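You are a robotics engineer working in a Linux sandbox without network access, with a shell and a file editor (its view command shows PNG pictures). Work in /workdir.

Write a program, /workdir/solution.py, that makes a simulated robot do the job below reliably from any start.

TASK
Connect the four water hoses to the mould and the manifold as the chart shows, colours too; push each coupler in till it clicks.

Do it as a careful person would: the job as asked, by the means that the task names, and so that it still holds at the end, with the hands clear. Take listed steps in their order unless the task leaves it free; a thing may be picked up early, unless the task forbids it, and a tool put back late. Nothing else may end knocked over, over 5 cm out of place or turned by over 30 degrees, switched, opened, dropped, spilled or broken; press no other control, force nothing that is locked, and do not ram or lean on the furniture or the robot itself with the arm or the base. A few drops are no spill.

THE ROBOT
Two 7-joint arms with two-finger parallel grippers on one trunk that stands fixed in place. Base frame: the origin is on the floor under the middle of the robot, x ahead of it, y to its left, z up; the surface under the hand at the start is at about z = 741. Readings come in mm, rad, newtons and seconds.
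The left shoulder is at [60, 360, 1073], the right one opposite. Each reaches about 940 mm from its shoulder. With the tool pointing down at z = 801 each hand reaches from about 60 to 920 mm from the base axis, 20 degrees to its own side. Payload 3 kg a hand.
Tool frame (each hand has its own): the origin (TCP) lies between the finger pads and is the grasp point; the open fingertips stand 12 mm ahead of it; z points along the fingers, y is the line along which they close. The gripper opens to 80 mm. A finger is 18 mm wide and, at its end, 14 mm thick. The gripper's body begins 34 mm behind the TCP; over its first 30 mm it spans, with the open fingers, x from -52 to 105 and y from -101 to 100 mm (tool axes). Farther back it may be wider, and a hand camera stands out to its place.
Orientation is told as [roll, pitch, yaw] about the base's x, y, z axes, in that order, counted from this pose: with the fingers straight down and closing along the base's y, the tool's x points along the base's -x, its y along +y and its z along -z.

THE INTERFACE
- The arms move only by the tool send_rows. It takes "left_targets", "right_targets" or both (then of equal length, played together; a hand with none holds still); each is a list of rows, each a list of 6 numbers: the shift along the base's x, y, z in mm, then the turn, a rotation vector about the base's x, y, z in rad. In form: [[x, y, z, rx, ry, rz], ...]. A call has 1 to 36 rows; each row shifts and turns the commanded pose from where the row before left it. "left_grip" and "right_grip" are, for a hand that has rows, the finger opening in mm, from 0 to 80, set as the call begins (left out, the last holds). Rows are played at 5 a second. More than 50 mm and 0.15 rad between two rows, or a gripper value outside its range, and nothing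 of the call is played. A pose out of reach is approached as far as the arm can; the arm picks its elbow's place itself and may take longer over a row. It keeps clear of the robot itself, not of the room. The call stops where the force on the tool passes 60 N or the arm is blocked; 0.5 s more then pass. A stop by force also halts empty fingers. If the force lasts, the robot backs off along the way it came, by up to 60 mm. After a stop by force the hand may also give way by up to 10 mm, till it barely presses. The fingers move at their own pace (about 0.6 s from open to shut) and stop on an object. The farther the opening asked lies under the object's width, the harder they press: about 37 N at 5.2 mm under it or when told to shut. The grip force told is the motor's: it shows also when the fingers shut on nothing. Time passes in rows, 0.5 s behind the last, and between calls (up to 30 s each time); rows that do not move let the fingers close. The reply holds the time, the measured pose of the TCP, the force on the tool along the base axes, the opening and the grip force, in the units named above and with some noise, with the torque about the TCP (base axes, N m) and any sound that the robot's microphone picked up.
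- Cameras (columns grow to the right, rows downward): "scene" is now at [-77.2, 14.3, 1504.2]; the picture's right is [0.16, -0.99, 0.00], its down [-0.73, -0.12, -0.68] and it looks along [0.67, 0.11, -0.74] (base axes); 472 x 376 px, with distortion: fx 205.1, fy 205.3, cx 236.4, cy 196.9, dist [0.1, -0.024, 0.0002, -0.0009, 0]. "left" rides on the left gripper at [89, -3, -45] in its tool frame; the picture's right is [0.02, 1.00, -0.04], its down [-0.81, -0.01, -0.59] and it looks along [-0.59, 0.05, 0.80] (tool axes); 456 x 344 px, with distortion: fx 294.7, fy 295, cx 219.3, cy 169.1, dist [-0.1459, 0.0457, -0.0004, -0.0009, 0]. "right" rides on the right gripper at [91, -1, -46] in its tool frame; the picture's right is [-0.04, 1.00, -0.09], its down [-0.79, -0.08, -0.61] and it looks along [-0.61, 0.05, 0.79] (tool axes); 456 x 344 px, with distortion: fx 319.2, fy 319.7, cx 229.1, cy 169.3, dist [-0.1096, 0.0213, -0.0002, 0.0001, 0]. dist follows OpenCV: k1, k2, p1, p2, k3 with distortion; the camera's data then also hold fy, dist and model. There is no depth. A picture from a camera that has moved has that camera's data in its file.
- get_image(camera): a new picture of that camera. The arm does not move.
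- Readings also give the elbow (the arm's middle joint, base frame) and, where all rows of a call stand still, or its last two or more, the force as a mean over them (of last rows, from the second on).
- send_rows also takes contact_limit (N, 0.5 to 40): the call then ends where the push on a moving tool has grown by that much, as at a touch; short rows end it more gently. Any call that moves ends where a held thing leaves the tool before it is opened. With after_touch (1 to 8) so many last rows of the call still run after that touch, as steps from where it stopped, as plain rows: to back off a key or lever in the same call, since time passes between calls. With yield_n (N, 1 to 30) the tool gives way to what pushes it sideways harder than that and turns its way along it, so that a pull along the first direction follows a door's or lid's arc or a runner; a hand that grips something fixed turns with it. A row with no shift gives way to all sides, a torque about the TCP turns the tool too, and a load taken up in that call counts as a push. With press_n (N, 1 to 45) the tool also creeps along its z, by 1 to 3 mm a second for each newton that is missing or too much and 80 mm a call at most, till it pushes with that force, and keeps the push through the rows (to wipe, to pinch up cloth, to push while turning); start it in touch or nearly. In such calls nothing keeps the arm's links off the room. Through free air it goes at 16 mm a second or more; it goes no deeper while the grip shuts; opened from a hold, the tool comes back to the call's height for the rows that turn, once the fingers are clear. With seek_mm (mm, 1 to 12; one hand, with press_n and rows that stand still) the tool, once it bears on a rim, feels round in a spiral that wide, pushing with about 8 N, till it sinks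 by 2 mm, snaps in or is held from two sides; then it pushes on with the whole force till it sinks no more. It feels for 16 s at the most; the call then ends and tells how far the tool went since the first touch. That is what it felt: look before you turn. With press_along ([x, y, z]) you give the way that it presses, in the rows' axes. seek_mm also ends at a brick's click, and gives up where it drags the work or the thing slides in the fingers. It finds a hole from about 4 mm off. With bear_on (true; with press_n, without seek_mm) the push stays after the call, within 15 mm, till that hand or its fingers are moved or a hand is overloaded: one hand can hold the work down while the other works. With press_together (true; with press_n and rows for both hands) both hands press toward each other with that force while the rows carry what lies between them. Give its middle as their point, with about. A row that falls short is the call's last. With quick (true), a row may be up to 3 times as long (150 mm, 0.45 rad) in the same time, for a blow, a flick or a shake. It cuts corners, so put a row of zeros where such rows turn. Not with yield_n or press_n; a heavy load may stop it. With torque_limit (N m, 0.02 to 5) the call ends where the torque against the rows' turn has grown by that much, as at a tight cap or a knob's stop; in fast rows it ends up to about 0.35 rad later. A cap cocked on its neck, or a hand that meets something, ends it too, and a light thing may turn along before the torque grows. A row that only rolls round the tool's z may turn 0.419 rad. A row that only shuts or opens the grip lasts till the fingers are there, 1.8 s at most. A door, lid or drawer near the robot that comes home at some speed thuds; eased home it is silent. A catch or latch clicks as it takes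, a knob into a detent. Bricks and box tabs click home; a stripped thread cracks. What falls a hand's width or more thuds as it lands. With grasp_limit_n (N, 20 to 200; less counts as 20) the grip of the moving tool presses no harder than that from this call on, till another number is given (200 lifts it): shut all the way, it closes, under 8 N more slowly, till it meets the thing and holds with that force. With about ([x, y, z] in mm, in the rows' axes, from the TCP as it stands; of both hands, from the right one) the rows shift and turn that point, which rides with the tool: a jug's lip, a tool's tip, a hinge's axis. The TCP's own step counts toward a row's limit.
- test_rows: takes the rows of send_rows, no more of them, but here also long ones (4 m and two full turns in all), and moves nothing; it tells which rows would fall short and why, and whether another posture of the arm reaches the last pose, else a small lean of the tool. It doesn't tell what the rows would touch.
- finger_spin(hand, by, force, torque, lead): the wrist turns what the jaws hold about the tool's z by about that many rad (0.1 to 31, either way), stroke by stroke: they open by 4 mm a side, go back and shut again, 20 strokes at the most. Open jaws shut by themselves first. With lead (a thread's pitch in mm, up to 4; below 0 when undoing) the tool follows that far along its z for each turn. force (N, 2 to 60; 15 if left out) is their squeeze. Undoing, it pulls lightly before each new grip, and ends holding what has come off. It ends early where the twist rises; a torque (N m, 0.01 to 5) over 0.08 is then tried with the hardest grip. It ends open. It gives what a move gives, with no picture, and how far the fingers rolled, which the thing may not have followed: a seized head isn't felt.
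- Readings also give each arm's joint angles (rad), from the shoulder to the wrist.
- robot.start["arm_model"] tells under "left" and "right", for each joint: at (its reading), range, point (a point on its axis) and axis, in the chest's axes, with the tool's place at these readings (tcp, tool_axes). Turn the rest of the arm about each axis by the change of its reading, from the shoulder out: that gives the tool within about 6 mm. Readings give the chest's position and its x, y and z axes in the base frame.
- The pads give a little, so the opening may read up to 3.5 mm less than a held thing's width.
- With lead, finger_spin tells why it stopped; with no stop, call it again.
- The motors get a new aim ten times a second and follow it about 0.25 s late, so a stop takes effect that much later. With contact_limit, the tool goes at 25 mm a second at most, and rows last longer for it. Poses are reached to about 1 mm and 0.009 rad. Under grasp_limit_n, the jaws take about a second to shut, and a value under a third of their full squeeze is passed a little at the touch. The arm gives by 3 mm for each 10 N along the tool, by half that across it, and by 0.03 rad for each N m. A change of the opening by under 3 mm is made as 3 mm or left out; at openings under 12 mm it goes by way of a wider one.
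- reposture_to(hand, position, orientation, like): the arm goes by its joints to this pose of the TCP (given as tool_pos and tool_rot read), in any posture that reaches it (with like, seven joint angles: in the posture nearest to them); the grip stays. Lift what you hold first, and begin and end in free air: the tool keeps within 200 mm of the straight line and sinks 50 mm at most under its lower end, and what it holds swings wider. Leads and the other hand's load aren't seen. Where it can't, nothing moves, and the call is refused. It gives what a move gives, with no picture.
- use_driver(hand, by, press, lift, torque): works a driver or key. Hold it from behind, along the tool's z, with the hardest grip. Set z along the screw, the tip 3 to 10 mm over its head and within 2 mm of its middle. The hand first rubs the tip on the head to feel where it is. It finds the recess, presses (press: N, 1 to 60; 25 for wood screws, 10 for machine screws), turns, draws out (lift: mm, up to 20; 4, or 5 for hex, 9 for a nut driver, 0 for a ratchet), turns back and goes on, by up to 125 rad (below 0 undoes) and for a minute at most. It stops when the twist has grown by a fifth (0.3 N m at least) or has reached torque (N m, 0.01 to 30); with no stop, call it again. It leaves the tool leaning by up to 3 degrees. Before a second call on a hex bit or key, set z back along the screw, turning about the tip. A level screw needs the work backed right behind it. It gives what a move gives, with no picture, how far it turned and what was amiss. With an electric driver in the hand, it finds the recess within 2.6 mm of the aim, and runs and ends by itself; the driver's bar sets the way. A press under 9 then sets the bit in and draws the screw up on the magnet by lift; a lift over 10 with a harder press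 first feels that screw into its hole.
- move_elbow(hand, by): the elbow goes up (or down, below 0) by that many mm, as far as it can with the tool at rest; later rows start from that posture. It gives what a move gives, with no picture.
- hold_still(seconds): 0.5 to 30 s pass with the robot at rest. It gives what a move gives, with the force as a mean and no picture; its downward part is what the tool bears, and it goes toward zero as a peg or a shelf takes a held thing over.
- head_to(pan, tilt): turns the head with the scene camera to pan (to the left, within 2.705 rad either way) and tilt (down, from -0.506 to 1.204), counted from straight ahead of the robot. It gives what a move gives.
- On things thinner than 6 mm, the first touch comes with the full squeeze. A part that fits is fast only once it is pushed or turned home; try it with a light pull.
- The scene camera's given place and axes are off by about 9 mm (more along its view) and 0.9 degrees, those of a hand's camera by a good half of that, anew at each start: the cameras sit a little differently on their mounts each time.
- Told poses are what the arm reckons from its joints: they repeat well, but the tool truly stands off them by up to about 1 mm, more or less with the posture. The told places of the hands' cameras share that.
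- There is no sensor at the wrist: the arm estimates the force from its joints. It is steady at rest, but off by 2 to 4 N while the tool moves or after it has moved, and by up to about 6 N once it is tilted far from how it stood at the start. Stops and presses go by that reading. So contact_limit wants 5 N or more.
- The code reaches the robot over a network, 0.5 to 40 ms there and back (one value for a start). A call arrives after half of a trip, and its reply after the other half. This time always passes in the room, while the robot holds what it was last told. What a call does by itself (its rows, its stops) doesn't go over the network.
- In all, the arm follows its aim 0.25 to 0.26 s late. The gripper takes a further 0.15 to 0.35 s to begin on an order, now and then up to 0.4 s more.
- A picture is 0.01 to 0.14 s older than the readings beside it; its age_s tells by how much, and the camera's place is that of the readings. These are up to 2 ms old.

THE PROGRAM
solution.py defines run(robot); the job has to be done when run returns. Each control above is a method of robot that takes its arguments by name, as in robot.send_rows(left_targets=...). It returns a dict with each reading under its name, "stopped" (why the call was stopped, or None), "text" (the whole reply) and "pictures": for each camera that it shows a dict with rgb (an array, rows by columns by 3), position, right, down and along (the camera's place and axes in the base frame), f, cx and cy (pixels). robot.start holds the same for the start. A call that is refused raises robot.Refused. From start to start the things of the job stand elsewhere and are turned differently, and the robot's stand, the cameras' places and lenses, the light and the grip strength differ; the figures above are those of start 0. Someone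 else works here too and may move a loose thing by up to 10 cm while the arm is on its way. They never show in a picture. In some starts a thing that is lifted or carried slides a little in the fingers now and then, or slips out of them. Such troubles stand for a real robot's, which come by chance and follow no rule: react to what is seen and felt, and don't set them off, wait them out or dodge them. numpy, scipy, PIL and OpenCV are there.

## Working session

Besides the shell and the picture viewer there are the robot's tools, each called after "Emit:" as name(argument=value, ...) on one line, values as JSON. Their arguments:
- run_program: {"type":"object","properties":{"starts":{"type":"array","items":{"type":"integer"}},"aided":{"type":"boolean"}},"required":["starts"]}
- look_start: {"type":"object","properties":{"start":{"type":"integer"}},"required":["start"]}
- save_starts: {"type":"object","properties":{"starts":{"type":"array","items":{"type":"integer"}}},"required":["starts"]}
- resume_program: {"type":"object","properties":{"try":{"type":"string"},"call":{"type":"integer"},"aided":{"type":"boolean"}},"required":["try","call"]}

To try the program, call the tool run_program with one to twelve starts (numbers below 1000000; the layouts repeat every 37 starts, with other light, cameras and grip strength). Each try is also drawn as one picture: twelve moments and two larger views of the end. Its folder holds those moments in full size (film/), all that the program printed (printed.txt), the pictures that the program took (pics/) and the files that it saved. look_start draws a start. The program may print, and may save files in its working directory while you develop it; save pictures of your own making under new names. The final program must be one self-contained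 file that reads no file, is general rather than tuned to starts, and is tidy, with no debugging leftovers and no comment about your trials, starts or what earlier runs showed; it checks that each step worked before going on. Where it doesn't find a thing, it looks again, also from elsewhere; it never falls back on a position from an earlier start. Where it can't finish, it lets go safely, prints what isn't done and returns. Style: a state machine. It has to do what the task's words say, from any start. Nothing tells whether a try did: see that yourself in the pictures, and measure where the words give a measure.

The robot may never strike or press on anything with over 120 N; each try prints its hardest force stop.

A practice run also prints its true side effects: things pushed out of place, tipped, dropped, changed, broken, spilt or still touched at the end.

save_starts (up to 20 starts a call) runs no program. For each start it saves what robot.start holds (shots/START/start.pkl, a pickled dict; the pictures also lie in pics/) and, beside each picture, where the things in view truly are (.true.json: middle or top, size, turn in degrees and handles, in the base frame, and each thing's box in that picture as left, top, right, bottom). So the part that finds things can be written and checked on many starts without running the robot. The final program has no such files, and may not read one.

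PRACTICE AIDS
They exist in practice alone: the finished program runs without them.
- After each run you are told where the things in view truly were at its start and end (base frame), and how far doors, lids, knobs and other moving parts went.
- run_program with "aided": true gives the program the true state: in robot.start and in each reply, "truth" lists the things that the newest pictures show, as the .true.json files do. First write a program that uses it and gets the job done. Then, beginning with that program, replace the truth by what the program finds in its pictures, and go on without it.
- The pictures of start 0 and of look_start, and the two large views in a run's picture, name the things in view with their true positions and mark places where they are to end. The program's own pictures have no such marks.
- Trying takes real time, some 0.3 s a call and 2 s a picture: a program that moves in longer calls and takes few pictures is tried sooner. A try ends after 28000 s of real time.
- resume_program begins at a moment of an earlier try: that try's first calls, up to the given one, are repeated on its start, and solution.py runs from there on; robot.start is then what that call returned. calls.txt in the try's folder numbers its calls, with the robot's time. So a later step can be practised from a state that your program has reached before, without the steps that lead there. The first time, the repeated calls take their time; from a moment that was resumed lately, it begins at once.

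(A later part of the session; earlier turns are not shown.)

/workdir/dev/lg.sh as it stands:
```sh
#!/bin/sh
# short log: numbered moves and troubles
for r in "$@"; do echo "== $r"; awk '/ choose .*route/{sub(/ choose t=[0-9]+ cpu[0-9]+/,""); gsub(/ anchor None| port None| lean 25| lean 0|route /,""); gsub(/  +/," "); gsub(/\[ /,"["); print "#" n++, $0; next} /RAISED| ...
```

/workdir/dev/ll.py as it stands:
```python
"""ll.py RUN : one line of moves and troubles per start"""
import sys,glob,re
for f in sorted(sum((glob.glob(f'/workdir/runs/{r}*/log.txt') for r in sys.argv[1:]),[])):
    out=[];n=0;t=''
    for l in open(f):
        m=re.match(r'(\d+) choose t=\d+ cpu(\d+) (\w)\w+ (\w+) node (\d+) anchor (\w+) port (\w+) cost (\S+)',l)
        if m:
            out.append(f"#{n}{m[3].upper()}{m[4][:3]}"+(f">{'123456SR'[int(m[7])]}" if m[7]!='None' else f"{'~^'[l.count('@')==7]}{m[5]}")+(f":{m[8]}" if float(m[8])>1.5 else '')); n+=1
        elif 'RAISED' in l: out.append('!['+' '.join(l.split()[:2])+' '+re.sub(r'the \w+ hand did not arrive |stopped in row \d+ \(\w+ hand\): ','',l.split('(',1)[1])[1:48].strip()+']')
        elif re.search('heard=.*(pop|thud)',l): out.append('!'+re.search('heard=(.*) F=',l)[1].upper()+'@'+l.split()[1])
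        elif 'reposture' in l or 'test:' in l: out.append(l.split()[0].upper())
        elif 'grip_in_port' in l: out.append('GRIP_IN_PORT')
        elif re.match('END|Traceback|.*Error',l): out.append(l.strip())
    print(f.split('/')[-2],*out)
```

Emit:
run_program(starts=[10,13,14,15,16,17,18,19,20,21,22,23], aided=true)

```text
start 10: the program ran to its end; ended at 1143 s after 605 calls; force stops 0; side effects: none; picture: runs/017_start10/film.png
truly, at the start (base frame, mm): blue water hose middle [617.0, -61.0, 751.0]; blue hose coupler middle [657.0, 159.0, 755.0], turned -16.0 degrees; blue hose coupler middle [594.0, -283.0, 755.0], turned 169.0 degrees; red water hose middle [510.0, -2.0, 751.0]; red hose coupler middle [488.0, 215.0, 755.0], turned 20.0 degrees; red hose coupler middle [447.0, -211.0, 755.0], turned 148.0 degrees; black water hose middle [720.0, 414.0, 751.0]; black hose coupler middle [803.0, 345.0, 755.0], turned -159.0 degrees; black hose coupler middle [747.0, 292.0, 755.0], turned -149.0 degrees; black water hose middle [754.0, -403.0, 751.0]; black hose coupler middle [835.0, -481.0, 755.0], turned -159.0 degrees; black hose coupler middle [780.0, -518.0, 755.0], turned -146.0 degrees
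truly, at the end (base frame, mm): blue water hose middle [598.0, -116.0, 777.0]; blue hose coupler middle [706.0, -1.0, 798.0], turned -91.0 degrees; red water hose middle [591.0, -197.0, 781.0]; red hose coupler middle [703.0, -300.0, 798.0], turned -91.0 degrees; black water hose middle [598.0, 95.0, 786.0]; black hose coupler middle [708.0, 143.0, 798.0], turned -91.0 degrees; black hose coupler middle [707.0, 47.0, 798.0], turned -91.0 degrees; black water hose middle [600.0, 24.0, 783.0]; black hose coupler middle [708.0, 95.0, 798.0], turned -91.0 degrees; black hose coupler middle [706.0, -49.0, 798.0], turned -91.0 degrees
All four hoses are connected.

start 13: the program ran to its end; ended at 962 s after 505 calls; force stops 0; side effects: none; picture: runs/017_start13/film.png
truly, at the start (base frame, mm): blue water hose middle [655.0, -107.0, 742.0]; blue hose coupler middle [733.0, 104.0, 746.0], turned -16.0 degrees; blue hose coupler middle [570.0, -314.0, 746.0], turned 152.0 degrees; red water hose middle [505.0, -58.0, 742.0]; red hose coupler middle [554.0, 156.0, 746.0], turned -20.0 degrees; red hose coupler middle [529.0, -276.0, 746.0], turned -165.0 degrees; black water hose middle [750.0, 311.0, 742.0]; black hose coupler middle [869.0, 290.0, 746.0], turned -118.0 degrees; black hose coupler middle [831.0, 242.0, 746.0], turned -105.0 degrees; black water hose middle [615.0, -488.0, 742.0]; black hose coupler middle [628.0, -364.0, 746.0], turned -43.0 degrees; black hose coupler middle [722.0, -432.0, 746.0], turned -53.0 degrees
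truly, at the end (base frame, mm): blue water hose middle [607.0, -133.0, 769.0]; blue hose coupler middle [727.0, -30.0, 789.0], turned -97.0 degrees; blue hose coupler middle [700.0, -262.0, 789.0], turned -97.0 degrees; red water hose middle [592.0, -214.0, 772.0]; red hose coupler middle [716.0, -126.0, 789.0], turned -97.0 degrees; red hose coupler middle [692.0, -327.0, 789.0], turned -97.0 degrees; black water hose middle [629.0, 76.0, 777.0]; black hose coupler middle [743.0, 113.0, 789.0], turned -97.0 degrees; black hose coupler middle [732.0, 17.0, 789.0], turned -97.0 degrees; black water hose middle [625.0, -10.0, 774.0]; black hose coupler middle [738.0, 65.0, 789.0], turned -97.0 degrees; black hose coupler middle [721.0, -78.0, 789.0], turned -97.0 degrees
All four hoses are connected.

start 14: the program ran to its end; ended at 1309 s after 713 calls; force stops 1, the hardest at 67 N; side effects: none; picture: runs/017_start14/film.png
truly, at the start (base frame, mm): blue water hose middle [687.0, -50.0, 749.0]; blue hose coupler middle [783.0, 143.0, 752.0], turned -31.0 degrees; blue hose coupler middle [688.0, -262.0, 752.0], turned -164.0 degrees; red water hose middle [545.0, 12.0, 750.0]; red hose coupler middle [565.0, 232.0, 753.0], turned -12.0 degrees; red hose coupler middle [577.0, -207.0, 752.0], turned -170.0 degrees; black water hose middle [603.0, 228.0, 749.0]; black hose coupler middle [692.0, 307.0, 752.0], turned -70.0 degrees; black hose coupler middle [723.0, 223.0, 752.0], turned -70.0 degrees; black water hose middle [679.0, -478.0, 749.0]; black hose coupler middle [741.0, -376.0, 752.0], turned -55.0 degrees; black hose coupler middle [798.0, -451.0, 752.0], turned -57.0 degrees
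truly, at the end (base frame, mm): blue water hose middle [653.0, -121.0, 774.0]; blue hose coupler middle [771.0, -15.0, 796.0], turned -96.0 degrees; blue hose coupler middle [748.0, -247.0, 796.0], turned -96.0 degrees; red water hose middle [640.0, -201.0, 777.0]; red hose coupler middle [762.0, -111.0, 796.0], turned -96.0 degrees; red hose coupler middle [742.0, -313.0, 796.0], turned -96.0 degrees; black water hose middle [671.0, 90.0, 784.0]; black hose coupler middle [785.0, 128.0, 796.0], turned -96.0 degrees; black hose coupler middle [776.0, 32.0, 796.0], turned -96.0 degrees; black water hose middle [667.0, 19.0, 781.0]; black hose coupler middle [780.0, 80.0, 796.0], turned -96.0 degrees; black hose coupler middle [766.0, -63.0, 796.0], turned -96.0 degrees
Setback: the left hand did not arrive (stopped in row 3 (left hand): t
Setback: the coupler did not snap in
All four hoses are connected.

start 15: the program ran to its end; ended at 1356 s after 758 calls; force stops 0; side effects: none; picture: runs/017_start15/film.png
truly, at the start (base frame, mm): blue water hose middle [469.0, 25.0, 751.0]; blue hose coupler middle [520.0, 231.0, 751.0], turned -30.0 degrees; blue hose coupler middle [504.0, -189.0, 750.0], turned -170.0 degrees; red water hose middle [474.0, -102.0, 747.0]; red hose coupler middle [515.0, 117.0, 750.0], turned -9.0 degrees; red hose coupler middle [459.0, -324.0, 750.0], turned 178.0 degrees; black water hose middle [507.0, 239.0, 747.0]; black hose coupler middle [609.0, 302.0, 750.0], turned -81.0 degrees; black hose coupler middle [624.0, 213.0, 750.0], turned -79.0 degrees; black water hose middle [438.0, -421.0, 747.0]; black hose coupler middle [561.0, -416.0, 750.0], turned -107.0 degrees; black hose coupler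 middle [523.0, -502.0, 750.0], turned -109.0 degrees; water chart middle [882.0, -108.0, 880.0], turned -97.0 degrees
truly, at the end (base frame, mm): blue water hose middle [470.0, -136.0, 773.0]; blue hose coupler middle [584.0, -28.0, 794.0], turned -94.0 degrees; blue hose coupler middle [569.0, -260.0, 794.0], turned -94.0 degrees; red water hose middle [460.0, -217.0, 775.0]; red hose coupler middle [578.0, -124.0, 794.0], turned -94.0 degrees; red hose coupler middle [565.0, -326.0, 794.0], turned -94.0 degrees; black water hose middle [481.0, 74.0, 782.0]; black hose coupler middle [593.0, 116.0, 794.0], turned -94.0 degrees; black hose coupler middle [587.0, 20.0, 794.0], turned -94.0 degrees; black water hose middle [479.0, 2.0, 779.0]; black hose coupler middle [590.0, 68.0, 794.0], turned -94.0 degrees; black hose coupler middle [581.0, -76.0, 794.0], turned -94.0 degrees
Setback: the right hand did not arrive (stopped in row 8 (right hand):
All four hoses are connected.

start 16: the program ran to its end; ended at 1389 s after 757 calls; force stops 0; side effects: none; picture: runs/017_start16/film.png
truly, at the start (base frame, mm): blue water hose middle [425.0, 57.0, 753.0]; blue hose coupler middle [469.0, 258.0, 756.0], turned -28.0 degrees; blue hose coupler middle [529.0, -112.0, 756.0], turned -123.0 degrees; red water hose middle [380.0, 54.0, 753.0]; red hose coupler middle [443.0, 260.0, 756.0], turned -29.0 degrees; red hose coupler middle [409.0, -160.0, 756.0], turned -163.0 degrees; black water hose middle [637.0, 409.0, 753.0]; black hose coupler middle [756.0, 423.0, 756.0], turned -111.0 degrees; black hose coupler middle [719.0, 306.0, 756.0], turned -124.0 degrees; black water hose middle [550.0, -359.0, 753.0]; black hose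 coupler middle [623.0, -264.0, 756.0], turned -64.0 degrees; black hose coupler middle [677.0, -362.0, 756.0], turned -69.0 degrees
truly, at the end (base frame, mm): blue water hose middle [501.0, -13.0, 779.0]; blue hose coupler middle [616.0, 95.0, 800.0], turned -94.0 degrees; blue hose coupler middle [599.0, -137.0, 800.0], turned -94.0 degrees; red water hose middle [490.0, -94.0, 782.0]; red hose coupler middle [609.0, 0.0, 800.0], turned -94.0 degrees; red hose coupler middle [595.0, -203.0, 800.0], turned -94.0 degrees; black water hose middle [513.0, 198.0, 787.0]; black hose coupler middle [625.0, 239.0, 800.0], turned -94.0 degrees; black hose coupler middle [619.0, 143.0, 800.0], turned -94.0 degrees; black water hose middle [511.0, 127.0, 784.0]; black hose coupler middle [622.0, 191.0, 800.0], turned -94.0 degrees; black hose coupler middle [612.0, 48.0, 800.0], turned -94.0 degrees
Setback: the coupler did not snap in
Setback: the coupler did not snap in
Setback: the coupler did not snap in
Setback: the coupler did not snap in
All four hoses are connected.

start 17: the program ran to its end; ended at 1007 s after 527 calls; force stops 0; side effects: none; picture: runs/017_start17/film.png
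truly, at the start (base frame, mm): blue water hose middle [620.0, -23.0, 748.0]; blue hose coupler middle [689.0, 176.0, 751.0], turned -33.0 degrees; blue hose coupler middle [679.0, -221.0, 751.0], turned -144.0 degrees; red water hose middle [517.0, -10.0, 748.0]; red hose coupler middle [520.0, 213.0, 751.0], turned -5.0 degrees; red hose coupler middle [557.0, -229.0, 751.0], turned -163.0 degrees; black water hose middle [711.0, 286.0, 748.0]; black hose coupler middle [806.0, 358.0, 751.0], turned -73.0 degrees; black hose coupler middle [818.0, 301.0, 751.0], turned -56.0 degrees; black water hose middle [765.0, -423.0, 748.0]; black hose coupler middle [851.0, -337.0, 751.0], turned -66.0 degrees; black hose coupler middle [889.0, -439.0, 751.0], turned -78.0 degrees
truly, at the end (base frame, mm): blue water hose middle [652.0, -99.0, 774.0]; blue hose coupler middle [750.0, 25.0, 795.0], turned -86.0 degrees; blue hose coupler middle [768.0, -207.0, 795.0], turned -86.0 degrees; red water hose middle [653.0, -180.0, 777.0]; red hose coupler middle [758.0, -70.0, 795.0], turned -86.0 degrees; red hose coupler middle [773.0, -273.0, 795.0], turned -86.0 degrees; black water hose middle [634.0, 112.0, 783.0]; black hose coupler middle [740.0, 169.0, 795.0], turned -86.0 degrees; black hose coupler middle [747.0, 73.0, 795.0], turned -86.0 degrees; black water hose middle [642.0, 41.0, 780.0]; black hose coupler middle [743.0, 121.0, 795.0], turned -86.0 degrees; black hose coupler middle [754.0, -22.0, 795.0], turned -86.0 degrees
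All four hoses are connected.

start 18: the program ran to its end; ended at 949 s after 511 calls; force stops 0; side effects: none; picture: runs/017_start18/film.png
truly, at the start (base frame, mm): blue water hose middle [567.0, -154.0, 736.0]; blue hose coupler middle [632.0, 52.0, 740.0], turned -28.0 degrees; blue hose coupler middle [592.0, -369.0, 740.0], turned -164.0 degrees; red water hose middle [637.0, -280.0, 736.0]; red hose coupler middle [678.0, -61.0, 740.0], turned -1.0 degrees; red hose coupler middle [545.0, -481.0, 740.0], turned 143.0 degrees; black water hose middle [613.0, 220.0, 737.0]; black hose coupler middle [724.0, 209.0, 740.0], turned -120.0 degrees; black hose coupler middle [710.0, 162.0, 740.0], turned -97.0 degrees; black water hose middle [657.0, -463.0, 737.0]; black hose coupler middle [772.0, -531.0, 740.0], turned -138.0 degrees; black hose coupler middle [643.0, -579.0, 740.0], turned -160.0 degrees
truly, at the end (base frame, mm): blue water hose middle [600.0, -192.0, 763.0]; blue hose coupler middle [719.0, -87.0, 783.0], turned -96.0 degrees; blue hose coupler middle [694.0, -319.0, 783.0], turned -96.0 degrees; red water hose middle [586.0, -271.0, 766.0]; red hose coupler middle [709.0, -183.0, 783.0], turned -96.0 degrees; red hose coupler middle [687.0, -385.0, 783.0], turned -96.0 degrees; black water hose middle [620.0, 19.0, 771.0]; black hose coupler middle [734.0, 56.0, 783.0], turned -96.0 degrees; black hose coupler middle [724.0, -40.0, 783.0], turned -96.0 degrees; black water hose middle [620.0, -53.0, 770.0]; black hose coupler middle [729.0, 8.0, 783.0], turned -96.0 degrees; black hose coupler middle [714.0, -135.0, 783.0], turned -96.0 degrees
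All four hoses are connected.

start 19: the program ran to its end; ended at 1353 s after 729 calls; force stops 0; side effects: none; picture: runs/017_start19/film.png
truly, at the start (base frame, mm): blue water hose middle [410.0, 158.0, 736.0]; blue hose coupler middle [490.0, 366.0, 740.0], turned -25.0 degrees; blue hose coupler middle [379.0, -61.0, 740.0], turned 179.0 degrees; red water hose middle [492.0, 58.0, 736.0]; red hose coupler middle [497.0, 281.0, 740.0], turned -3.0 degrees; red hose coupler middle [527.0, -162.0, 740.0], turned -165.0 degrees; black water hose middle [636.0, 365.0, 736.0]; black hose coupler middle [710.0, 450.0, 740.0], turned -62.0 degrees; black hose coupler middle [736.0, 413.0, 740.0], turned -42.0 degrees; black water hose middle [412.0, -342.0, 736.0]; black hose coupler middle [424.0, -227.0, 740.0], turned -26.0 degrees; black hose coupler middle [494.0, -257.0, 740.0], turned -24.0 degrees
truly, at the end (base frame, mm): blue water hose middle [479.0, 0.0, 762.0]; blue hose coupler middle [588.0, 114.0, 783.0], turned -91.0 degrees; blue hose coupler middle [583.0, -119.0, 783.0], turned -91.0 degrees; red water hose middle [471.0, -81.0, 767.0]; red hose coupler middle [586.0, 18.0, 783.0], turned -91.0 degrees; red hose coupler middle [582.0, -185.0, 783.0], turned -91.0 degrees; black water hose middle [481.0, 212.0, 771.0]; black hose coupler middle [591.0, 258.0, 783.0], turned -91.0 degrees; black hose coupler middle [589.0, 162.0, 783.0], turned -91.0 degrees; black water hose middle [482.0, 141.0, 768.0]; black hose coupler middle [590.0, 210.0, 783.0], turned -91.0 degrees; black hose coupler middle [587.0, 66.0, 783.0], turned -91.0 degrees
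Setback: the right hand did not arrive (stopped in row 6 (right hand):
Setback: the fingers did not get down beside it
All four hoses are connected.

start 20: the program ran to its end; ended at 1347 s after 659 calls; force stops 0; side effects: none; picture: runs/017_start20/film.png
truly, at the start (base frame, mm): blue water hose middle [520.0, -15.0, 746.0]; blue hose coupler middle [444.0, 195.0, 749.0], turned 17.0 degrees; blue hose coupler middle [630.0, -209.0, 749.0], turned -147.0 degrees; red water hose middle [539.0, 40.0, 750.0]; red hose coupler middle [625.0, 242.0, 750.0], turned -14.0 degrees; red hose coupler middle [509.0, -173.0, 749.0], turned -170.0 degrees; black water hose middle [584.0, 116.0, 749.0]; black hose coupler middle [681.0, 171.0, 749.0], turned -84.0 degrees; black hose coupler middle [704.0, 103.0, 749.0], turned -77.0 degrees; black water hose middle [648.0, -411.0, 746.0]; black hose coupler middle [754.0, -353.0, 749.0], turned -84.0 degrees; black hose coupler middle [762.0, -464.0, 749.0], turned -96.0 degrees
truly, at the end (base frame, mm): blue water hose middle [617.0, -127.0, 768.0]; blue hose coupler middle [717.0, -9.0, 793.0], turned -88.0 degrees; blue hose coupler middle [726.0, -242.0, 793.0], turned -88.0 degrees; red water hose middle [608.0, -171.0, 763.0]; red hose coupler middle [617.0, 40.0, 749.0], turned -13.0 degrees; red hose coupler middle [729.0, -308.0, 793.0], turned -88.0 degrees; black water hose middle [610.0, 11.0, 776.0]; black hose coupler middle [714.0, 87.0, 793.0], turned -88.0 degrees; black hose coupler middle [719.0, -57.0, 793.0], turned -88.0 degrees; black water hose middle [604.0, 82.0, 780.0]; black hose coupler middle [712.0, 135.0, 793.0], turned -88.0 degrees; black hose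 coupler middle [716.0, 39.0, 793.0], turned -88.0 degrees
Giving up: no loose coupler can be found or reached
Not done: red hose to 6

start 21: the program ran to its end; ended at 1121 s after 612 calls; force stops 0; side effects: none; picture: runs/017_start21/film.png
truly, at the start (base frame, mm): blue water hose middle [486.0, -86.0, 741.0]; blue hose coupler middle [557.0, 114.0, 744.0], turned -34.0 degrees; blue hose coupler middle [529.0, -293.0, 744.0], turned -153.0 degrees; red water hose middle [460.0, 55.0, 747.0]; red hose coupler middle [509.0, 259.0, 745.0], turned -28.0 degrees; red hose coupler middle [525.0, -148.0, 744.0], turned -152.0 degrees; black water hose middle [503.0, 238.0, 741.0]; black hose coupler middle [608.0, 294.0, 744.0], turned -87.0 degrees; black hose coupler middle [617.0, 205.0, 744.0], turned -84.0 degrees; black water hose middle [549.0, -411.0, 741.0]; black hose coupler middle [662.0, -384.0, 744.0], turned -106.0 degrees; black hose coupler middle [647.0, -497.0, 744.0], turned -113.0 degrees
truly, at the end (base frame, mm): blue water hose middle [461.0, -127.0, 767.0]; blue hose coupler middle [577.0, -19.0, 788.0], turned -94.0 degrees; blue hose coupler middle [559.0, -252.0, 788.0], turned -95.0 degrees; red water hose middle [449.0, -207.0, 771.0]; red hose coupler middle [570.0, -115.0, 788.0], turned -94.0 degrees; red hose coupler middle [554.0, -317.0, 788.0], turned -94.0 degrees; black water hose middle [475.0, 84.0, 775.0]; black hose coupler middle [588.0, 124.0, 788.0], turned -94.0 degrees; black hose coupler middle [581.0, 29.0, 788.0], turned -94.0 degrees; black water hose middle [473.0, 13.0, 772.0]; black hose coupler middle [585.0, 76.0, 788.0], turned -94.0 degrees; black hose coupler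 middle [573.0, -67.0, 788.0], turned -95.0 degrees
Setback: the fingers did not get down beside it
All four hoses are connected.

start 22: the program ran to its end; ended at 1046 s after 558 calls; force stops 0; side effects: none; picture: runs/017_start22/film.png
truly, at the start (base frame, mm): blue water hose middle [629.0, 22.0, 735.0]; blue hose coupler middle [595.0, 242.0, 739.0], turned 12.0 degrees; blue hose coupler middle [698.0, -188.0, 739.0], turned -153.0 degrees; red water hose middle [570.0, 55.0, 735.0]; red hose coupler middle [500.0, 265.0, 739.0], turned 28.0 degrees; red hose coupler middle [568.0, -164.0, 739.0], turned 164.0 degrees; black water hose middle [542.0, 288.0, 743.0]; black hose coupler middle [639.0, 351.0, 739.0], turned -76.0 degrees; black hose coupler middle [661.0, 266.0, 739.0], turned -85.0 degrees; black water hose middle [710.0, -338.0, 736.0]; black hose coupler middle [784.0, -238.0, 739.0], turned -63.0 degrees; black hose coupler middle [840.0, -359.0, 739.0], turned -79.0 degrees
truly, at the end (base frame, mm): blue water hose middle [603.0, -4.0, 762.0]; blue hose coupler middle [707.0, 116.0, 782.0], turned -88.0 degrees; blue hose coupler middle [713.0, -117.0, 782.0], turned -89.0 degrees; red water hose middle [600.0, -85.0, 765.0]; red hose coupler middle [710.0, 20.0, 782.0], turned -89.0 degrees; red hose coupler middle [715.0, -183.0, 782.0], turned -89.0 degrees; black water hose middle [595.0, 209.0, 775.0]; black hose coupler middle [703.0, 260.0, 782.0], turned -89.0 degrees; black hose coupler middle [706.0, 164.0, 782.0], turned -89.0 degrees; black water hose middle [600.0, 137.0, 769.0]; black hose coupler middle [705.0, 212.0, 782.0], turned -88.0 degrees; black hose coupler middle [708.0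, 68.0, 782.0], turned -89.0 degrees
All four hoses are connected.

start 23: the program ran to its end; ended at 1041 s after 554 calls; force stops 0; side effects: none; picture: runs/017_start23/film.png
truly, at the start (base frame, mm): blue water hose middle [697.0, 127.0, 739.0]; blue hose coupler middle [706.0, 348.0, 742.0], turned 6.0 degrees; blue hose coupler middle [613.0, -74.0, 742.0], turned 141.0 degrees; red water hose middle [605.0, 107.0, 746.0]; red hose coupler middle [522.0, 311.0, 743.0], turned 39.0 degrees; red hose coupler middle [646.0, -113.0, 744.0], turned -177.0 degrees; black water hose middle [530.0, 299.0, 739.0]; black hose coupler middle [625.0, 357.0, 742.0], turned -82.0 degrees; black hose coupler middle [643.0, 312.0, 742.0], turned -60.0 degrees; black water hose middle [537.0, -247.0, 739.0]; black hose coupler middle [656.0, -185.0, 742.0], turned -85.0 degrees; black hose coupler middle [634.0, -334.0, 742.0], turned -108.0 degrees
truly, at the end (base frame, mm): blue water hose middle [690.0, 118.0, 739.0]; blue hose coupler middle [709.0, 341.0, 742.0], turned -1.0 degrees; blue hose coupler middle [676.0, -106.0, 742.0], turned 177.0 degrees; red water hose middle [608.0, -21.0, 767.0]; black water hose middle [603.0, 197.0, 769.0]; black hose coupler middle [706.0, 274.0, 786.0], turned -87.0 degrees; black hose coupler middle [713.0, 130.0, 786.0], turned -87.0 degrees; black water hose middle [596.0, 268.0, 773.0]; black hose coupler middle [703.0, 322.0, 786.0], turned -87.0 degrees; black hose coupler middle [708.0, 226.0, 786.0], turned -87.0 degrees
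Giving up: no loose coupler can be found or reached
Not done: blue hose to 4, blue hose to SUPPLY
```

```bash
cd /workdir && python dev/ll.py 017; cat dev/mv.py dev/sv.py
```

```text
017_start10 #0Rblu>S #1Lblu>4 #2Rred~0 #3Lred>6 #4Rred>R #5Rbla^8:2.3 #6Rbla~14 #7Lbla>5 #8Lbla>2 #9Lbla^7 #10Lbla>3 #11Lbla>1 END moves 12 setbacks 0 seated 8
017_start13 #0Rblu>S #1Rblu>4 #2Rred>R #3Lred>6 #4Rbla^7 #5Lbla>5 #6Lbla>2 #7Lbla^7 #8Lbla>3 #9Lbla>1 END moves 10 setbacks 0 seated 8
017_start14 #0Rblu~8:1.8 #1Rblu>S #2Lblu>4 #3Rred>R #4Lred~2:1.7 #5Rred>6 #6Lbla^7:2.6 #7Rbla^7:1.7 #8Rbla>5 #9Lbla>2 ![468 carry (the held thing left the tool; the commanded po] #10Lbla~2 #11Lbla>2 #12Lbla>3 ![596 push_home the coupler did not snap in') [-13.1  23.5  58.] #13Lbla>3 #14Lbla>1 END moves 15 setbacks 2 seated 8
017_start15 #0Lblu~14 #1Lblu>4 #2Rblu>S ![168 carry (the held thing left the tool; the commanded po] #3Rblu>S #4Rred~6:1.8 #5Rred~11:3.3 #6Rred~0:2.1 #7Lred>6:2.3 #8Lred~2 #9Rred>R TEST: TEST: TEST: #10Rbla^7 #11Rbla>5 #12Lbla>2 #13Lbla^7 #14Lbla>3 #15Lbla>1 END moves 16 setbacks 1 seated 8
017_start16 #0Rblu~0:1.8 #1Lblu>4 #2Rblu>S #3Rred>R #4Lred>6 #5Rbla^7 #6Lbla>5 ![355 push_home the coupler did not snap in') [-12.7 -72.1  58.] #7Lbla>5 ![408 push_home the coupler did not snap in') [-12.7 -72.1  58.] #8Lbla>5 #9Lbla>2 #10Lbla^7 #11Lbla>3 ![587 push_home the coupler did not snap in') [-12.8  24.   58.] #12Lbla>3 ![638 push_home the coupler did not snap in') [-13.   24.   58.] #13Lbla>3 #14Lbla>1 END moves 15 setbacks 4 seated 8
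017_start17 #0Rblu>S #1Lblu>4 #2Rred>R #3Lred>6 #4Rbla^7 #5Lbla>5 #6Lbla>2 #7Lbla^7 #8Lbla>3 #9Lbla>1 END moves 10 setbacks 0 seated 8
017_start18 #0Lblu~0 #1Rblu>S #2Lblu>4 #3Rred>R #4Rred>6 #5Rbla^7:1.9 #6Rbla>5 #7Lbla>2 #8Lbla>3 #9Lbla>1 END moves 10 setbacks 0 seated 8
017_start19 #0Rblu>S #1Lblu>4 #2Rred~6:1.9 !POP@180 ![177 carry (the force on the tool changed by as much as wa] #3Lblu~4:3.7 ![204 take_hose the fingers did not get down beside it') [-155.] #4Lblu~5:3.1 #5Lblu~3:2.1 #6Lblu>4 #7Lred~14:2.5 #8Rred>R #9Lred>6 TEST: TEST: TEST: #10Rbla^6:1.7 #11Rbla>5 #12Lbla>2 #13Lbla^8:1.7 #14Lbla>3 #15Lbla>1 END moves 16 setbacks 2 seated 8
017_start20 #0Lblu>4:1.6 #1Rblu>S #2Lbla^7:2.8 #3Rred>R #4Lbla~14:6.9 #5Lbla^8:3.9 #6Lbla>5:6.9 #7Lbla~0:2.6 #8Lbla>2:2.8 #9Rbla^7:7.8 #10Lbla>3:7.0 #11Lbla>1:2.9 ![658 choose no loose coupler can be found or reached') [ -9] END moves 12 setbacks 0 seated 7
017_start21 #0Rblu~7:2.0 ![76 take_hose the fingers did not get down beside it') [-127.] #1Lblu~6:1.7 #2Rblu>S #3Lblu>4 #4Rred>R #5Lred~2 #6Lred>6 #7Lbla^7:2.5 #8Rbla^7:1.6 #9Lbla>5 #10Lbla>2 #11Lbla>3 #12Lbla>1 END moves 13 setbacks 1 seated 8
017_start22 #0Lblu~2:2.3 #1Lblu>4 #2Rblu>S #3Rred>R #4Lred>6 #5Lbla^7:2.5 #6Rbla^7:1.7 #7Lbla>5 #8Lbla>2 #9Lbla>3 #10Lbla>1 END moves 11 setbacks 0 seated 8
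017_start23 #0Lred>6:4.4 #1Lred~3 #2Lred~6:5.4 #3Rred>R #4Lbla>5:6.5 #5Lbla>2 #6Lbla^7:7.7 #7Lbla>3:6.5 #8Lbla>1 ![553 choose no loose coupler can be found or reached') [ -9] END moves 9 setbacks 0 seated 6
"""mv.py folder i j ... : survey after move i, with the chain before (white), route (yellow), prediction (green)"""
import sys; sys.path.insert(0,'/workdir/dev')
from hs import *
def predict(m,st):
    P=S.Planner.__new__(S.Planner); P.chain=m['chain']; P.hose=types.SimpleNamespace(anchor=m['anchor'],colour=m['colour'])
    places=np.array([[P.chain[m['node']],*m['places'][1:]]]); turns=m['turns'][None]
    if len(m['places'])==7: return hoisted(P.chain,m['node'],places[0,-1],turns[0,-1])
    if m['port'] is not None:
        ch=P.chain[::-1] if m['node'] else P.chain
        return P.follow(ch[None],np.array([0]),np.c_[places,[-11.5+1j*st.port_ys[m['port']]]],np.c_[turns,turns[:,-1]])[-1,0][::-1]
    held=np.array([m['node']]); r=P.follow(P.chain[None],held,places)[-1]
    return P.follow(r,held,np.full((1,2),np.nan))[-1,0]
def moves(folder):
    svs=sorted(glob.glob(f'/workdir/runs/{folder}/sv*.pkl'))
    for f in sorted(glob.glob(f'/workdir/runs/{folder}/mv*.pkl')):
        nxt=[s for s in svs if s[-8:]>f[-8:]]
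        if nxt: yield f[-8:-4],pickle.load(open(f,'rb')),nxt[0]
if __name__=='__main__':
    ims=[]
    for a in sys.argv[1:]:
        if not a.lstrip('-').isdigit(): folder=a; ms=list(moves(a)); continue
        if int(a)>=len(ms): continue
        n,m,f=ms[int(a)]; d=load(f); im=mosaic(d)
        cline(im,m['chain'],(255,255,255)); cline(im,m['places'],(0,255,255)); cline(im,predict(m,d['st']),(0,255,0))
        cv2.putText(im,f"{folder[9:]} #{a} {n} {m['cost']:.1f}",(4,14),0,.5,(0,255,255),1); ims.append(im)
    mont(ims,3)
"""sv.py folder i j k ... : survey mosaics"""
import sys; sys.path.insert(0,'/workdir/dev')
from lib import *
def load(f):
    d=pickle.load(open(f,'rb')); arms={k:types.SimpleNamespace(name=k,**v) for k,v in d['arms'].items()}
    d['pics']=[unpk(x,arms) for x in d['pics']]; d['st']=S.Station(d['pts']); return d
def mosaic(d,res=2.4,yr=(520,-700)):
    st=d['st']; g=S.plane_grid(st.world([0,0,4]),st.left,st.inward,np.arange(*yr,-res),np.arange(140,-340,-res))
    best=np.full(g.shape[:2],1e9); im=np.zeros(g.shape)
    for p in d['pics']:
        dist=np.linalg.norm(g-p.centre,axis=2)+1e9*(~p.shows(g))+1e9*p.sample(p.finger_cover(),g)
        m=dist<best; best[m]=dist[m]; im[m]=(p.sample(p.rgb,g)*150/np.median(p.grey))[m]
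    return np.ascontiguousarray(np.clip(im[...,::-1],0,255).astype(np.uint8))
if __name__=='__main__':
    ims=[]
    for a in sys.argv[1:]:
        if not a.lstrip('-').isdigit(): folder=a; fs=sorted(glob.glob(f'/workdir/runs/{a}/sv*.pkl')); continue
        if int(a)>=len(fs): continue
        im=mosaic(load(fs[int(a)])); cv2.putText(im,f'{folder[9:]} #{a} {fs[int(a)][-8:-4]}',(4,14),0,.5,(0,255,255),1); ims.append(im)
    mont(ims,3)
```

```bash
cd /workdir && python dev/sv.py 017_start20 0 1 2 3 4 5 017_start23 0 1 2 3 4 5 && dev/lg.sh 017_start20 017_start23 | cut -c1-170
```

```text
== 017_start20
#0 73 left blue node 14 port 3 cost 1.6 [-274 187]@103 [-275 191]@103 [-310 -124]@0 [-130 -24]@0
    call 96  heard=None F=[-0.7, 1.7, -1.7] at [-17.6 -23.8  59.3] w=18.6
96 push_home t=167 cpu0 
#1 117 right blue node 0 anchor 3 port 6 cost 0.4 [-94 -213]@-32 [-130 -215]@-32 [-130 -257]@0 [-130 -257]@0
#2 157 left black node 7 cost 2.8 [-189 33]@118 [-189 33]@118 [-130 380]@91 [-95 380]@91 [-95 380]@91 [-218 380]@91 [-271 380]@91
#3 199 right red node 14 port 7 cost 0.6 [-231 -225]@-130 [-233 -228]@-130 [-190 -322]@-65 [-130 -322]@-0
    call 228 heard=None F=[-3.7, -1.3, -3.5] at [ -17.9 -322.9   59.1] w=18.6
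228 push_home t=436 cpu0 
#4 247 left black node 14 cost 6.9 [-106 421]@-10 [-130 420]@-10 [-226 266]@77 [-240 112]@168
#5 286 left black node 8 cost 3.9 lean -15 [-77 83]@181 [-130 83]@181 [-130 320]@28 [-70 320]@28 [-70 320]@28 [-187 339]@28 [-238 347]@28
#6 325 left black node 0 port 4 cost 6.9 [-95 316]@20 [-130 317]@20 [-130 28]@20 [-130 -72]@-0
#7 371 left black node 0 anchor 4 cost 2.6 [-193 146]@80 [-193 150]@80 [-205 136]@87 [-218 122]@89
#8 407 left black node 0 anchor 4 port 1 cost 2.8 [-217 123]@88 [-217 127]@88 [-130 72]@-0 [-130 72]@-0
#9 450 right black node 7 cost 7.8 [-164 -427]@-88 [-164 -427]@-88 [-130 160]@-135 [-120 160]@-135 [-120 160]@-135 [-207 247]@-135 [-244 284]@-135
#10 492 left black node 14 port 2 cost 7.0 [-175 131]@-47 [-172 128]@-47 [-190 124]@-0 [-130 24]@-0
    call 515 heard=None F=[-2.8, 1.3, 0.3] at [-17.4  24.2  59.5] w=18.6
515 push_home t=1158 cpu0 
#11 534 left black node 0 anchor 2 port 0 cost 2.9 [-125 192]@50 [-130 195]@50 [-130 120]@0 [-130 120]@0
    call 561 heard=None F=[-3.5, 2.2, 1.2] at [-16.5 120.2  61. ] w=18.4
561 push_home t=1228 cpu0 
658 choose RAISED GiveUp('no loose coupler can be found or reached') [ -95.7 -290.4  390.1]
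END moves 12 setbacks 0 seated 7
== 017_start23
#0 73 left red node 14 port 5 cost 4.4 [-194 118]@125 [-196 121]@125 [-130 80]@62 [-130 -120]@0
#1 112 left red node 3 anchor 5 cost 1.3 [-109 -247]@150 [-214 -247]@150 [-227 -239]@92 [-239 -230]@86
#2 162 left red node 6 anchor 5 cost 5.4 [-262 -137]@192 [-235 -137]@192 [-189 -132]@264 [-143 -126]@292
#3 203 right red node 0 anchor 5 port 7 cost 0.9 [-214 -369]@-70 [-213 -373]@-70 [-130 -323]@0 [-130 -323]@0
#4 250 left black node 0 port 4 cost 6.5 [-75 110]@27 [-130 112]@27 [-130 28]@27 [-130 -72]@0
#5 297 left black node 0 anchor 4 port 1 cost 0.4 [-141 95]@57 [-139 99]@57 [-130 72]@0 [-130 72]@0
#6 340 left black node 7 cost 7.7 lean 30 [-273 -439]@258 [-190 -439]@258 [-145 180]@210 [-145 180]@210 [-145 180]@210 [-206 286]@210 [-232 331]@210
#7 384 left black node 14 port 2 cost 6.5 [-188 163]@-55 [-186 160]@-55 [-190 124]@-0 [-130 24]@-0
#8 432 left black node 0 anchor 2 port 0 cost 0.9 [-141 184]@57 [-139 187]@57 [-130 120]@0 [-130 120]@0
553 choose RAISED GiveUp('no loose coupler can be found or reached') [ -94.5 -289.5  389.3]
END moves 9 setbacks 0 seated 6
```

View /workdir/v/m.png

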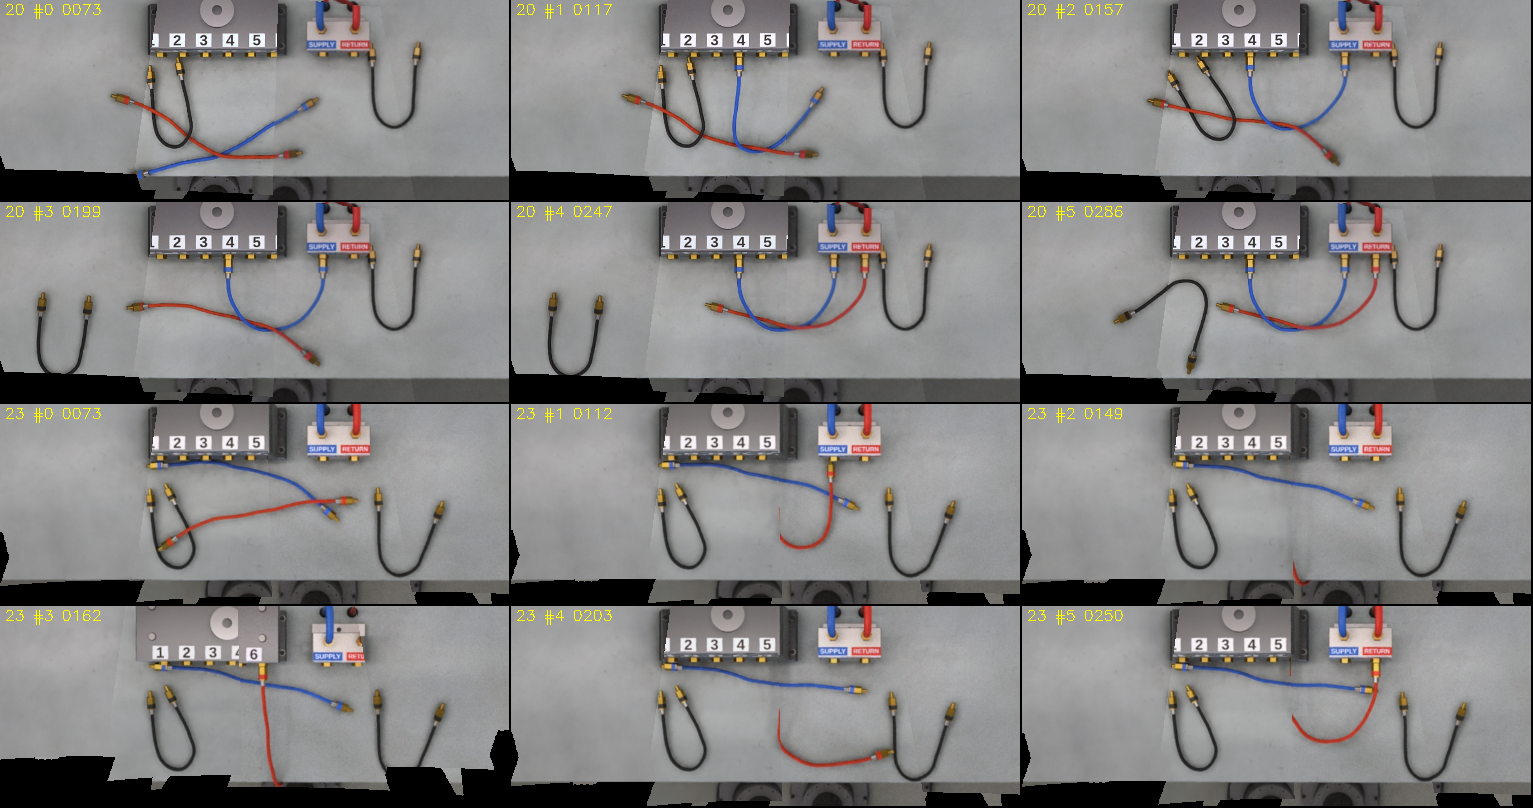

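```bash
cd /workdir && cat dev/hs.py dev/lib.py dev/offline.py; ls dev
```

```text
"""helpers: hoses of a survey, drawing"""
import sys; sys.path.insert(0,'/workdir/dev')
from sv import *
CIRCUIT=[('black',0,2),('black',1,4),('blue',3,6),('red',5,7)]
MATES={a:b for _,*p in CIRCUIT for a,b in (p,p[::-1])}
def hoses_of(d):
    bm=S.Bench(d['pics'],d['st'],d['seated']); out=[]
    for col in S.COLOURS:
        ports=[p for l in CIRCUIT if l[0]==col for p in l[1:] if p not in d['seated']]
        anchors=[MATES[p] for p in ports if MATES[p] in d['seated']]
        out+=list(bm.loose_hoses(col,anchors,(len(ports)-len(anchors))//2))
    return bm,out
def px(xy,res=2.4): 
    xy=np.atleast_2d(xy); return np.c_[(520-xy[:,1])/res,(140-xy[:,0])/res].round().astype(np.int32)
def line(im,xy,col,t=1): cv2.polylines(im,[px(xy)],False,col,t,cv2.LINE_AA)
def cline(im,z,col,t=1): line(im,np.c_[z.real,z.imag],col,t)
def initial():
    for f in sorted(glob.glob('/workdir/runs/010_*')+glob.glob('/workdir/runs/009_*')):
        try: d=data(f)
        except Exception: continue
        d['pics']=d['survey']; d['st']=S.Station(d['pts']); d['seated']={}; d['name']=f.split('_start')[1]; yield d
def hoisted(ch,node,goal,turn):
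    sh=np.cumsum(np.r_[0,np.abs(np.diff(ch))*np.exp(1j*S.relaxed_angles(ch,'black'))]); sh-=sh[node]
    return goal+sh*np.exp(1j*(turn+np.angle((ch[node+1]-ch[node-1])/(sh[node+1]-sh[node-1]))))
import sys,glob,pickle,types,numpy as np,cv2
def loadsrc():
    m=types.ModuleType('sol'); sys.modules['sol']=m
    for f in sorted(glob.glob('/workdir/src/*.py')): exec(compile(open(f).read(),f,'exec'),m.__dict__)
    return m
S=loadsrc()
def unpk(d,arms):
    p=S.Picture.__new__(S.Picture); p.__dict__.update(d); p.arm=arms[d['arm']]
    p.rgb=d['rgb'].astype(np.float32); p.grey=p.rgb.mean(2); p.maps=p._colour_maps(); return p
def data(folder):
    d=pickle.load(open(folder+'/data.pkl','rb'))
    arms={k:types.SimpleNamespace(name=k,**v) for k,v in d['arms'].items()}
    for k in ('chart','survey'): d[k]=[unpk(x,arms) for x in d[k]]
    d['first']=unpk(d['first'],arms); d['st']=S.Station(d['pts'][:6]); return d
def bgr(p,rot=True):
    a=np.clip(p.rgb[...,::-1],0,255).astype(np.uint8)
    return np.ascontiguousarray(a[::-1,::-1] if rot else a)
def mont(ims,cols,name='/workdir/v/m.png',sc=1):
    h=max(i.shape[0] for i in ims); w=max(i.shape[1] for i in ims)
    ims=[np.clip(i,0,255).astype(np.uint8) for i in ims]
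    ims=[np.dstack([i]*3) if i.ndim==2 else i for i in ims]
    ims=[np.pad(i,((0,h-i.shape[0]+2),(0,w-i.shape[1]+2),(0,0))) for i in ims]
    while len(ims)%cols: ims.append(ims[0]*0)
    o=np.vstack([np.hstack(ims[i:i+cols]) for i in range(0,len(ims),cols)])
    if sc!=1: o=cv2.resize(o,None,fx=sc,fy=sc,interpolation=cv2.INTER_AREA if sc<1 else cv2.INTER_CUBIC)
    cv2.imwrite(name,o)
import json
def frompng(f,arm=None,width=80.):
    j=json.load(open(f[:-4]+'.json')); j['rgb']=cv2.imread(f)[...,::-1]
    arm=arm or types.SimpleNamespace(name='x',mount_error=np.zeros(6)); arm.width=width
    return S.Picture(j,arm)
def overlay(p,c,half=70,sc=2):
    H,W=p.grey.shape; u=p.project(c.point(3.)).round().astype(int)
    gx,gy=np.meshgrid(np.arange(-half,half,1/sc)+u[0],np.arange(-half,half,1/sc)+u[1])
    im=cv2.remap((255*(bgr(p,False)/255.)**.7).astype(np.uint8),gx.astype(np.float32),gy.astype(np.float32),cv2.INTER_CUBIC)
    m=c.brass(p,np.c_[gx.ravel(),gy.ravel()],.3).reshape(gx.shape)>.5
    cv2.drawContours(im,cv2.findContours(m.astype(np.uint8),cv2.RETR_LIST,cv2.CHAIN_APPROX_NONE)[0],-1,(0,255,0),1)
    m=cv2.remap(p.finger_cover(),gx.astype(np.float32),gy.astype(np.float32),cv2.INTER_LINEAR)>.5
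    cv2.drawContours(im,cv2.findContours(m.astype(np.uint8),cv2.RETR_LIST,cv2.CHAIN_APPROX_NONE)[0],-1,(255,255,0),1)
    return im
"""closed loop of the planner on its own hose model: offline.py [names]"""
import sys; sys.path.insert(0,'/workdir/dev')
from hs import *
import time,os
DEG=S.DEG
rob=types.SimpleNamespace(start=pickle.load(open('/workdir/shots/0/start.pkl','rb')))
ARMS=[S.Arm(rob,n,[]) for n in ('left','right')]
def from_chain(st,col,ch,anchor,both=False):
    pts=np.array([st.spot(z,4) for z in ch])
    cs=[S.Coupler(col,st.spot(a,8.5),st.heading+np.angle(a-b)) for a,b in ((ch[0],ch[1]),(ch[-1],ch[-2]))]
    return S.Hose(pts[1:-1],cs,[] if both else cs if anchor is None else cs[:1],anchor)
def planners(st,loose,done,seated,rng,failures=()):
    out=[]
    for h in loose:
        pair=[tuple(p) for c,*p in CIRCUIT if c==h.colour and (h.anchor in p if h.anchor is not None else not set(p)&set(seated))][-1]
        out.append(S.Planner(h,pair,[o for o in loose+done if o is not h],st,seated,ARMS,list(failures),rng))
    return out
COL=dict(black=(0,0,0),red=(0,0,255),blue=(255,80,0))
def draw(st,hoses):
    im=np.full((215,500,3),190,np.uint8); line(im,np.array([[-285,600],[-285,-800]]),(90,90,90))
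    for (x0,x1),(y0,y1),_ in st.boxes(): cv2.rectangle(im,tuple(px([x0,y0])[0]),tuple(px([x1,y1])[0]),(90,90,90))
    for h in hoses:
        line(im,st.local(h.path),COL[h.colour],2)
        for c in h.couplers: line(im,st.local(c.point(np.array([-25,20]))),(0,170,220),4)
    return im
def predict(P,m):
    st=P.station
    places=np.array([[P.chain[m.hold.node]]+[st.flat(p.point) for p in m.route[1:]]]); turns=np.array([[p.yaw-m.grasp.yaw for p in m.route]])
    if len(m.route)==7: return hoisted(P.chain,m.hold.node,places[0,-1],turns[0,-1])
    if m.port is not None:
        ch=P.chain[::-1] if m.hold.node else P.chain
        return P.follow(ch[None],np.array([0]),np.c_[places,[-11.5+1j*st.port_ys[m.port]]],np.c_[turns,turns[:,-1]])[-1,0][::-1]
    held=np.array([m.hold.node]); r=P.follow(P.chain[None],held,places)[-1]
    return P.follow(r,held,np.full((1,2),np.nan))[-1,0]
if __name__=='__main__':
  if not os.path.exists('/tmp/init.pkl'): pickle.dump([(d['name'],d['st'],hoses_of(d)[1]) for d in initial()],open('/tmp/init.pkl','wb'))
  ims=[]
  for name,st,loose in pickle.load(open('/tmp/init.pkl','rb')):
    if sys.argv[1:] and name not in sys.argv[1:]: continue
    done=[];seated={};rng=np.random.default_rng(0);shifts=0;out=[];t=time.time()
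    for it in range(18):
        if not loose: break
        m=next(S.best_moves(planners(st,loose,done,seated,rng),shifts),None)
        if m is None: out.append('STUCK'); break
        P=m.planner; h=P.hose; r=predict(P,m)
        tag=f"{m.hold.arm.name[0].upper()}{h.colour[:3]}"+(f">{'123456SR'[m.port]}" if m.port is not None else f"{'~^'[len(m.route)==7]}{m.hold.node}")+f":{m.cost:.1f}"; out.append(tag)
        im=draw(st,loose+done); line(im,st.local([p.point for p in m.route]),(255,255,255)); cline(im,r,(0,160,0)); cv2.putText(im,name+' '+tag,(4,14),0,.5,(0,0,0),1)
        if m.port is None or m.cost>1.1: ims.append(im)
        loose.remove(h)
        if m.port is None: shifts+=1; loose.append(from_chain(st,h.colour,r,h.anchor))
        else:
            shifts=0; seated[m.port]=h.colour
            (loose if h.anchor is None else done).append(from_chain(st,h.colour,r,m.port,h.anchor is not None))
    print(name,f'{time.time()-t:.0f}s',*out,flush=True)
  mont(ims[:16],4,os.environ.get('OUT','/workdir/v/m.png'),sc=.75)
cases.py
collect.py
fitm.py
hooks.py
hs.py
kin.py
lg.sh
lib.py
ll.py
mv.py
offline.py
old_plan.py
pinch.py
post.py
sub.py
sv.py
```

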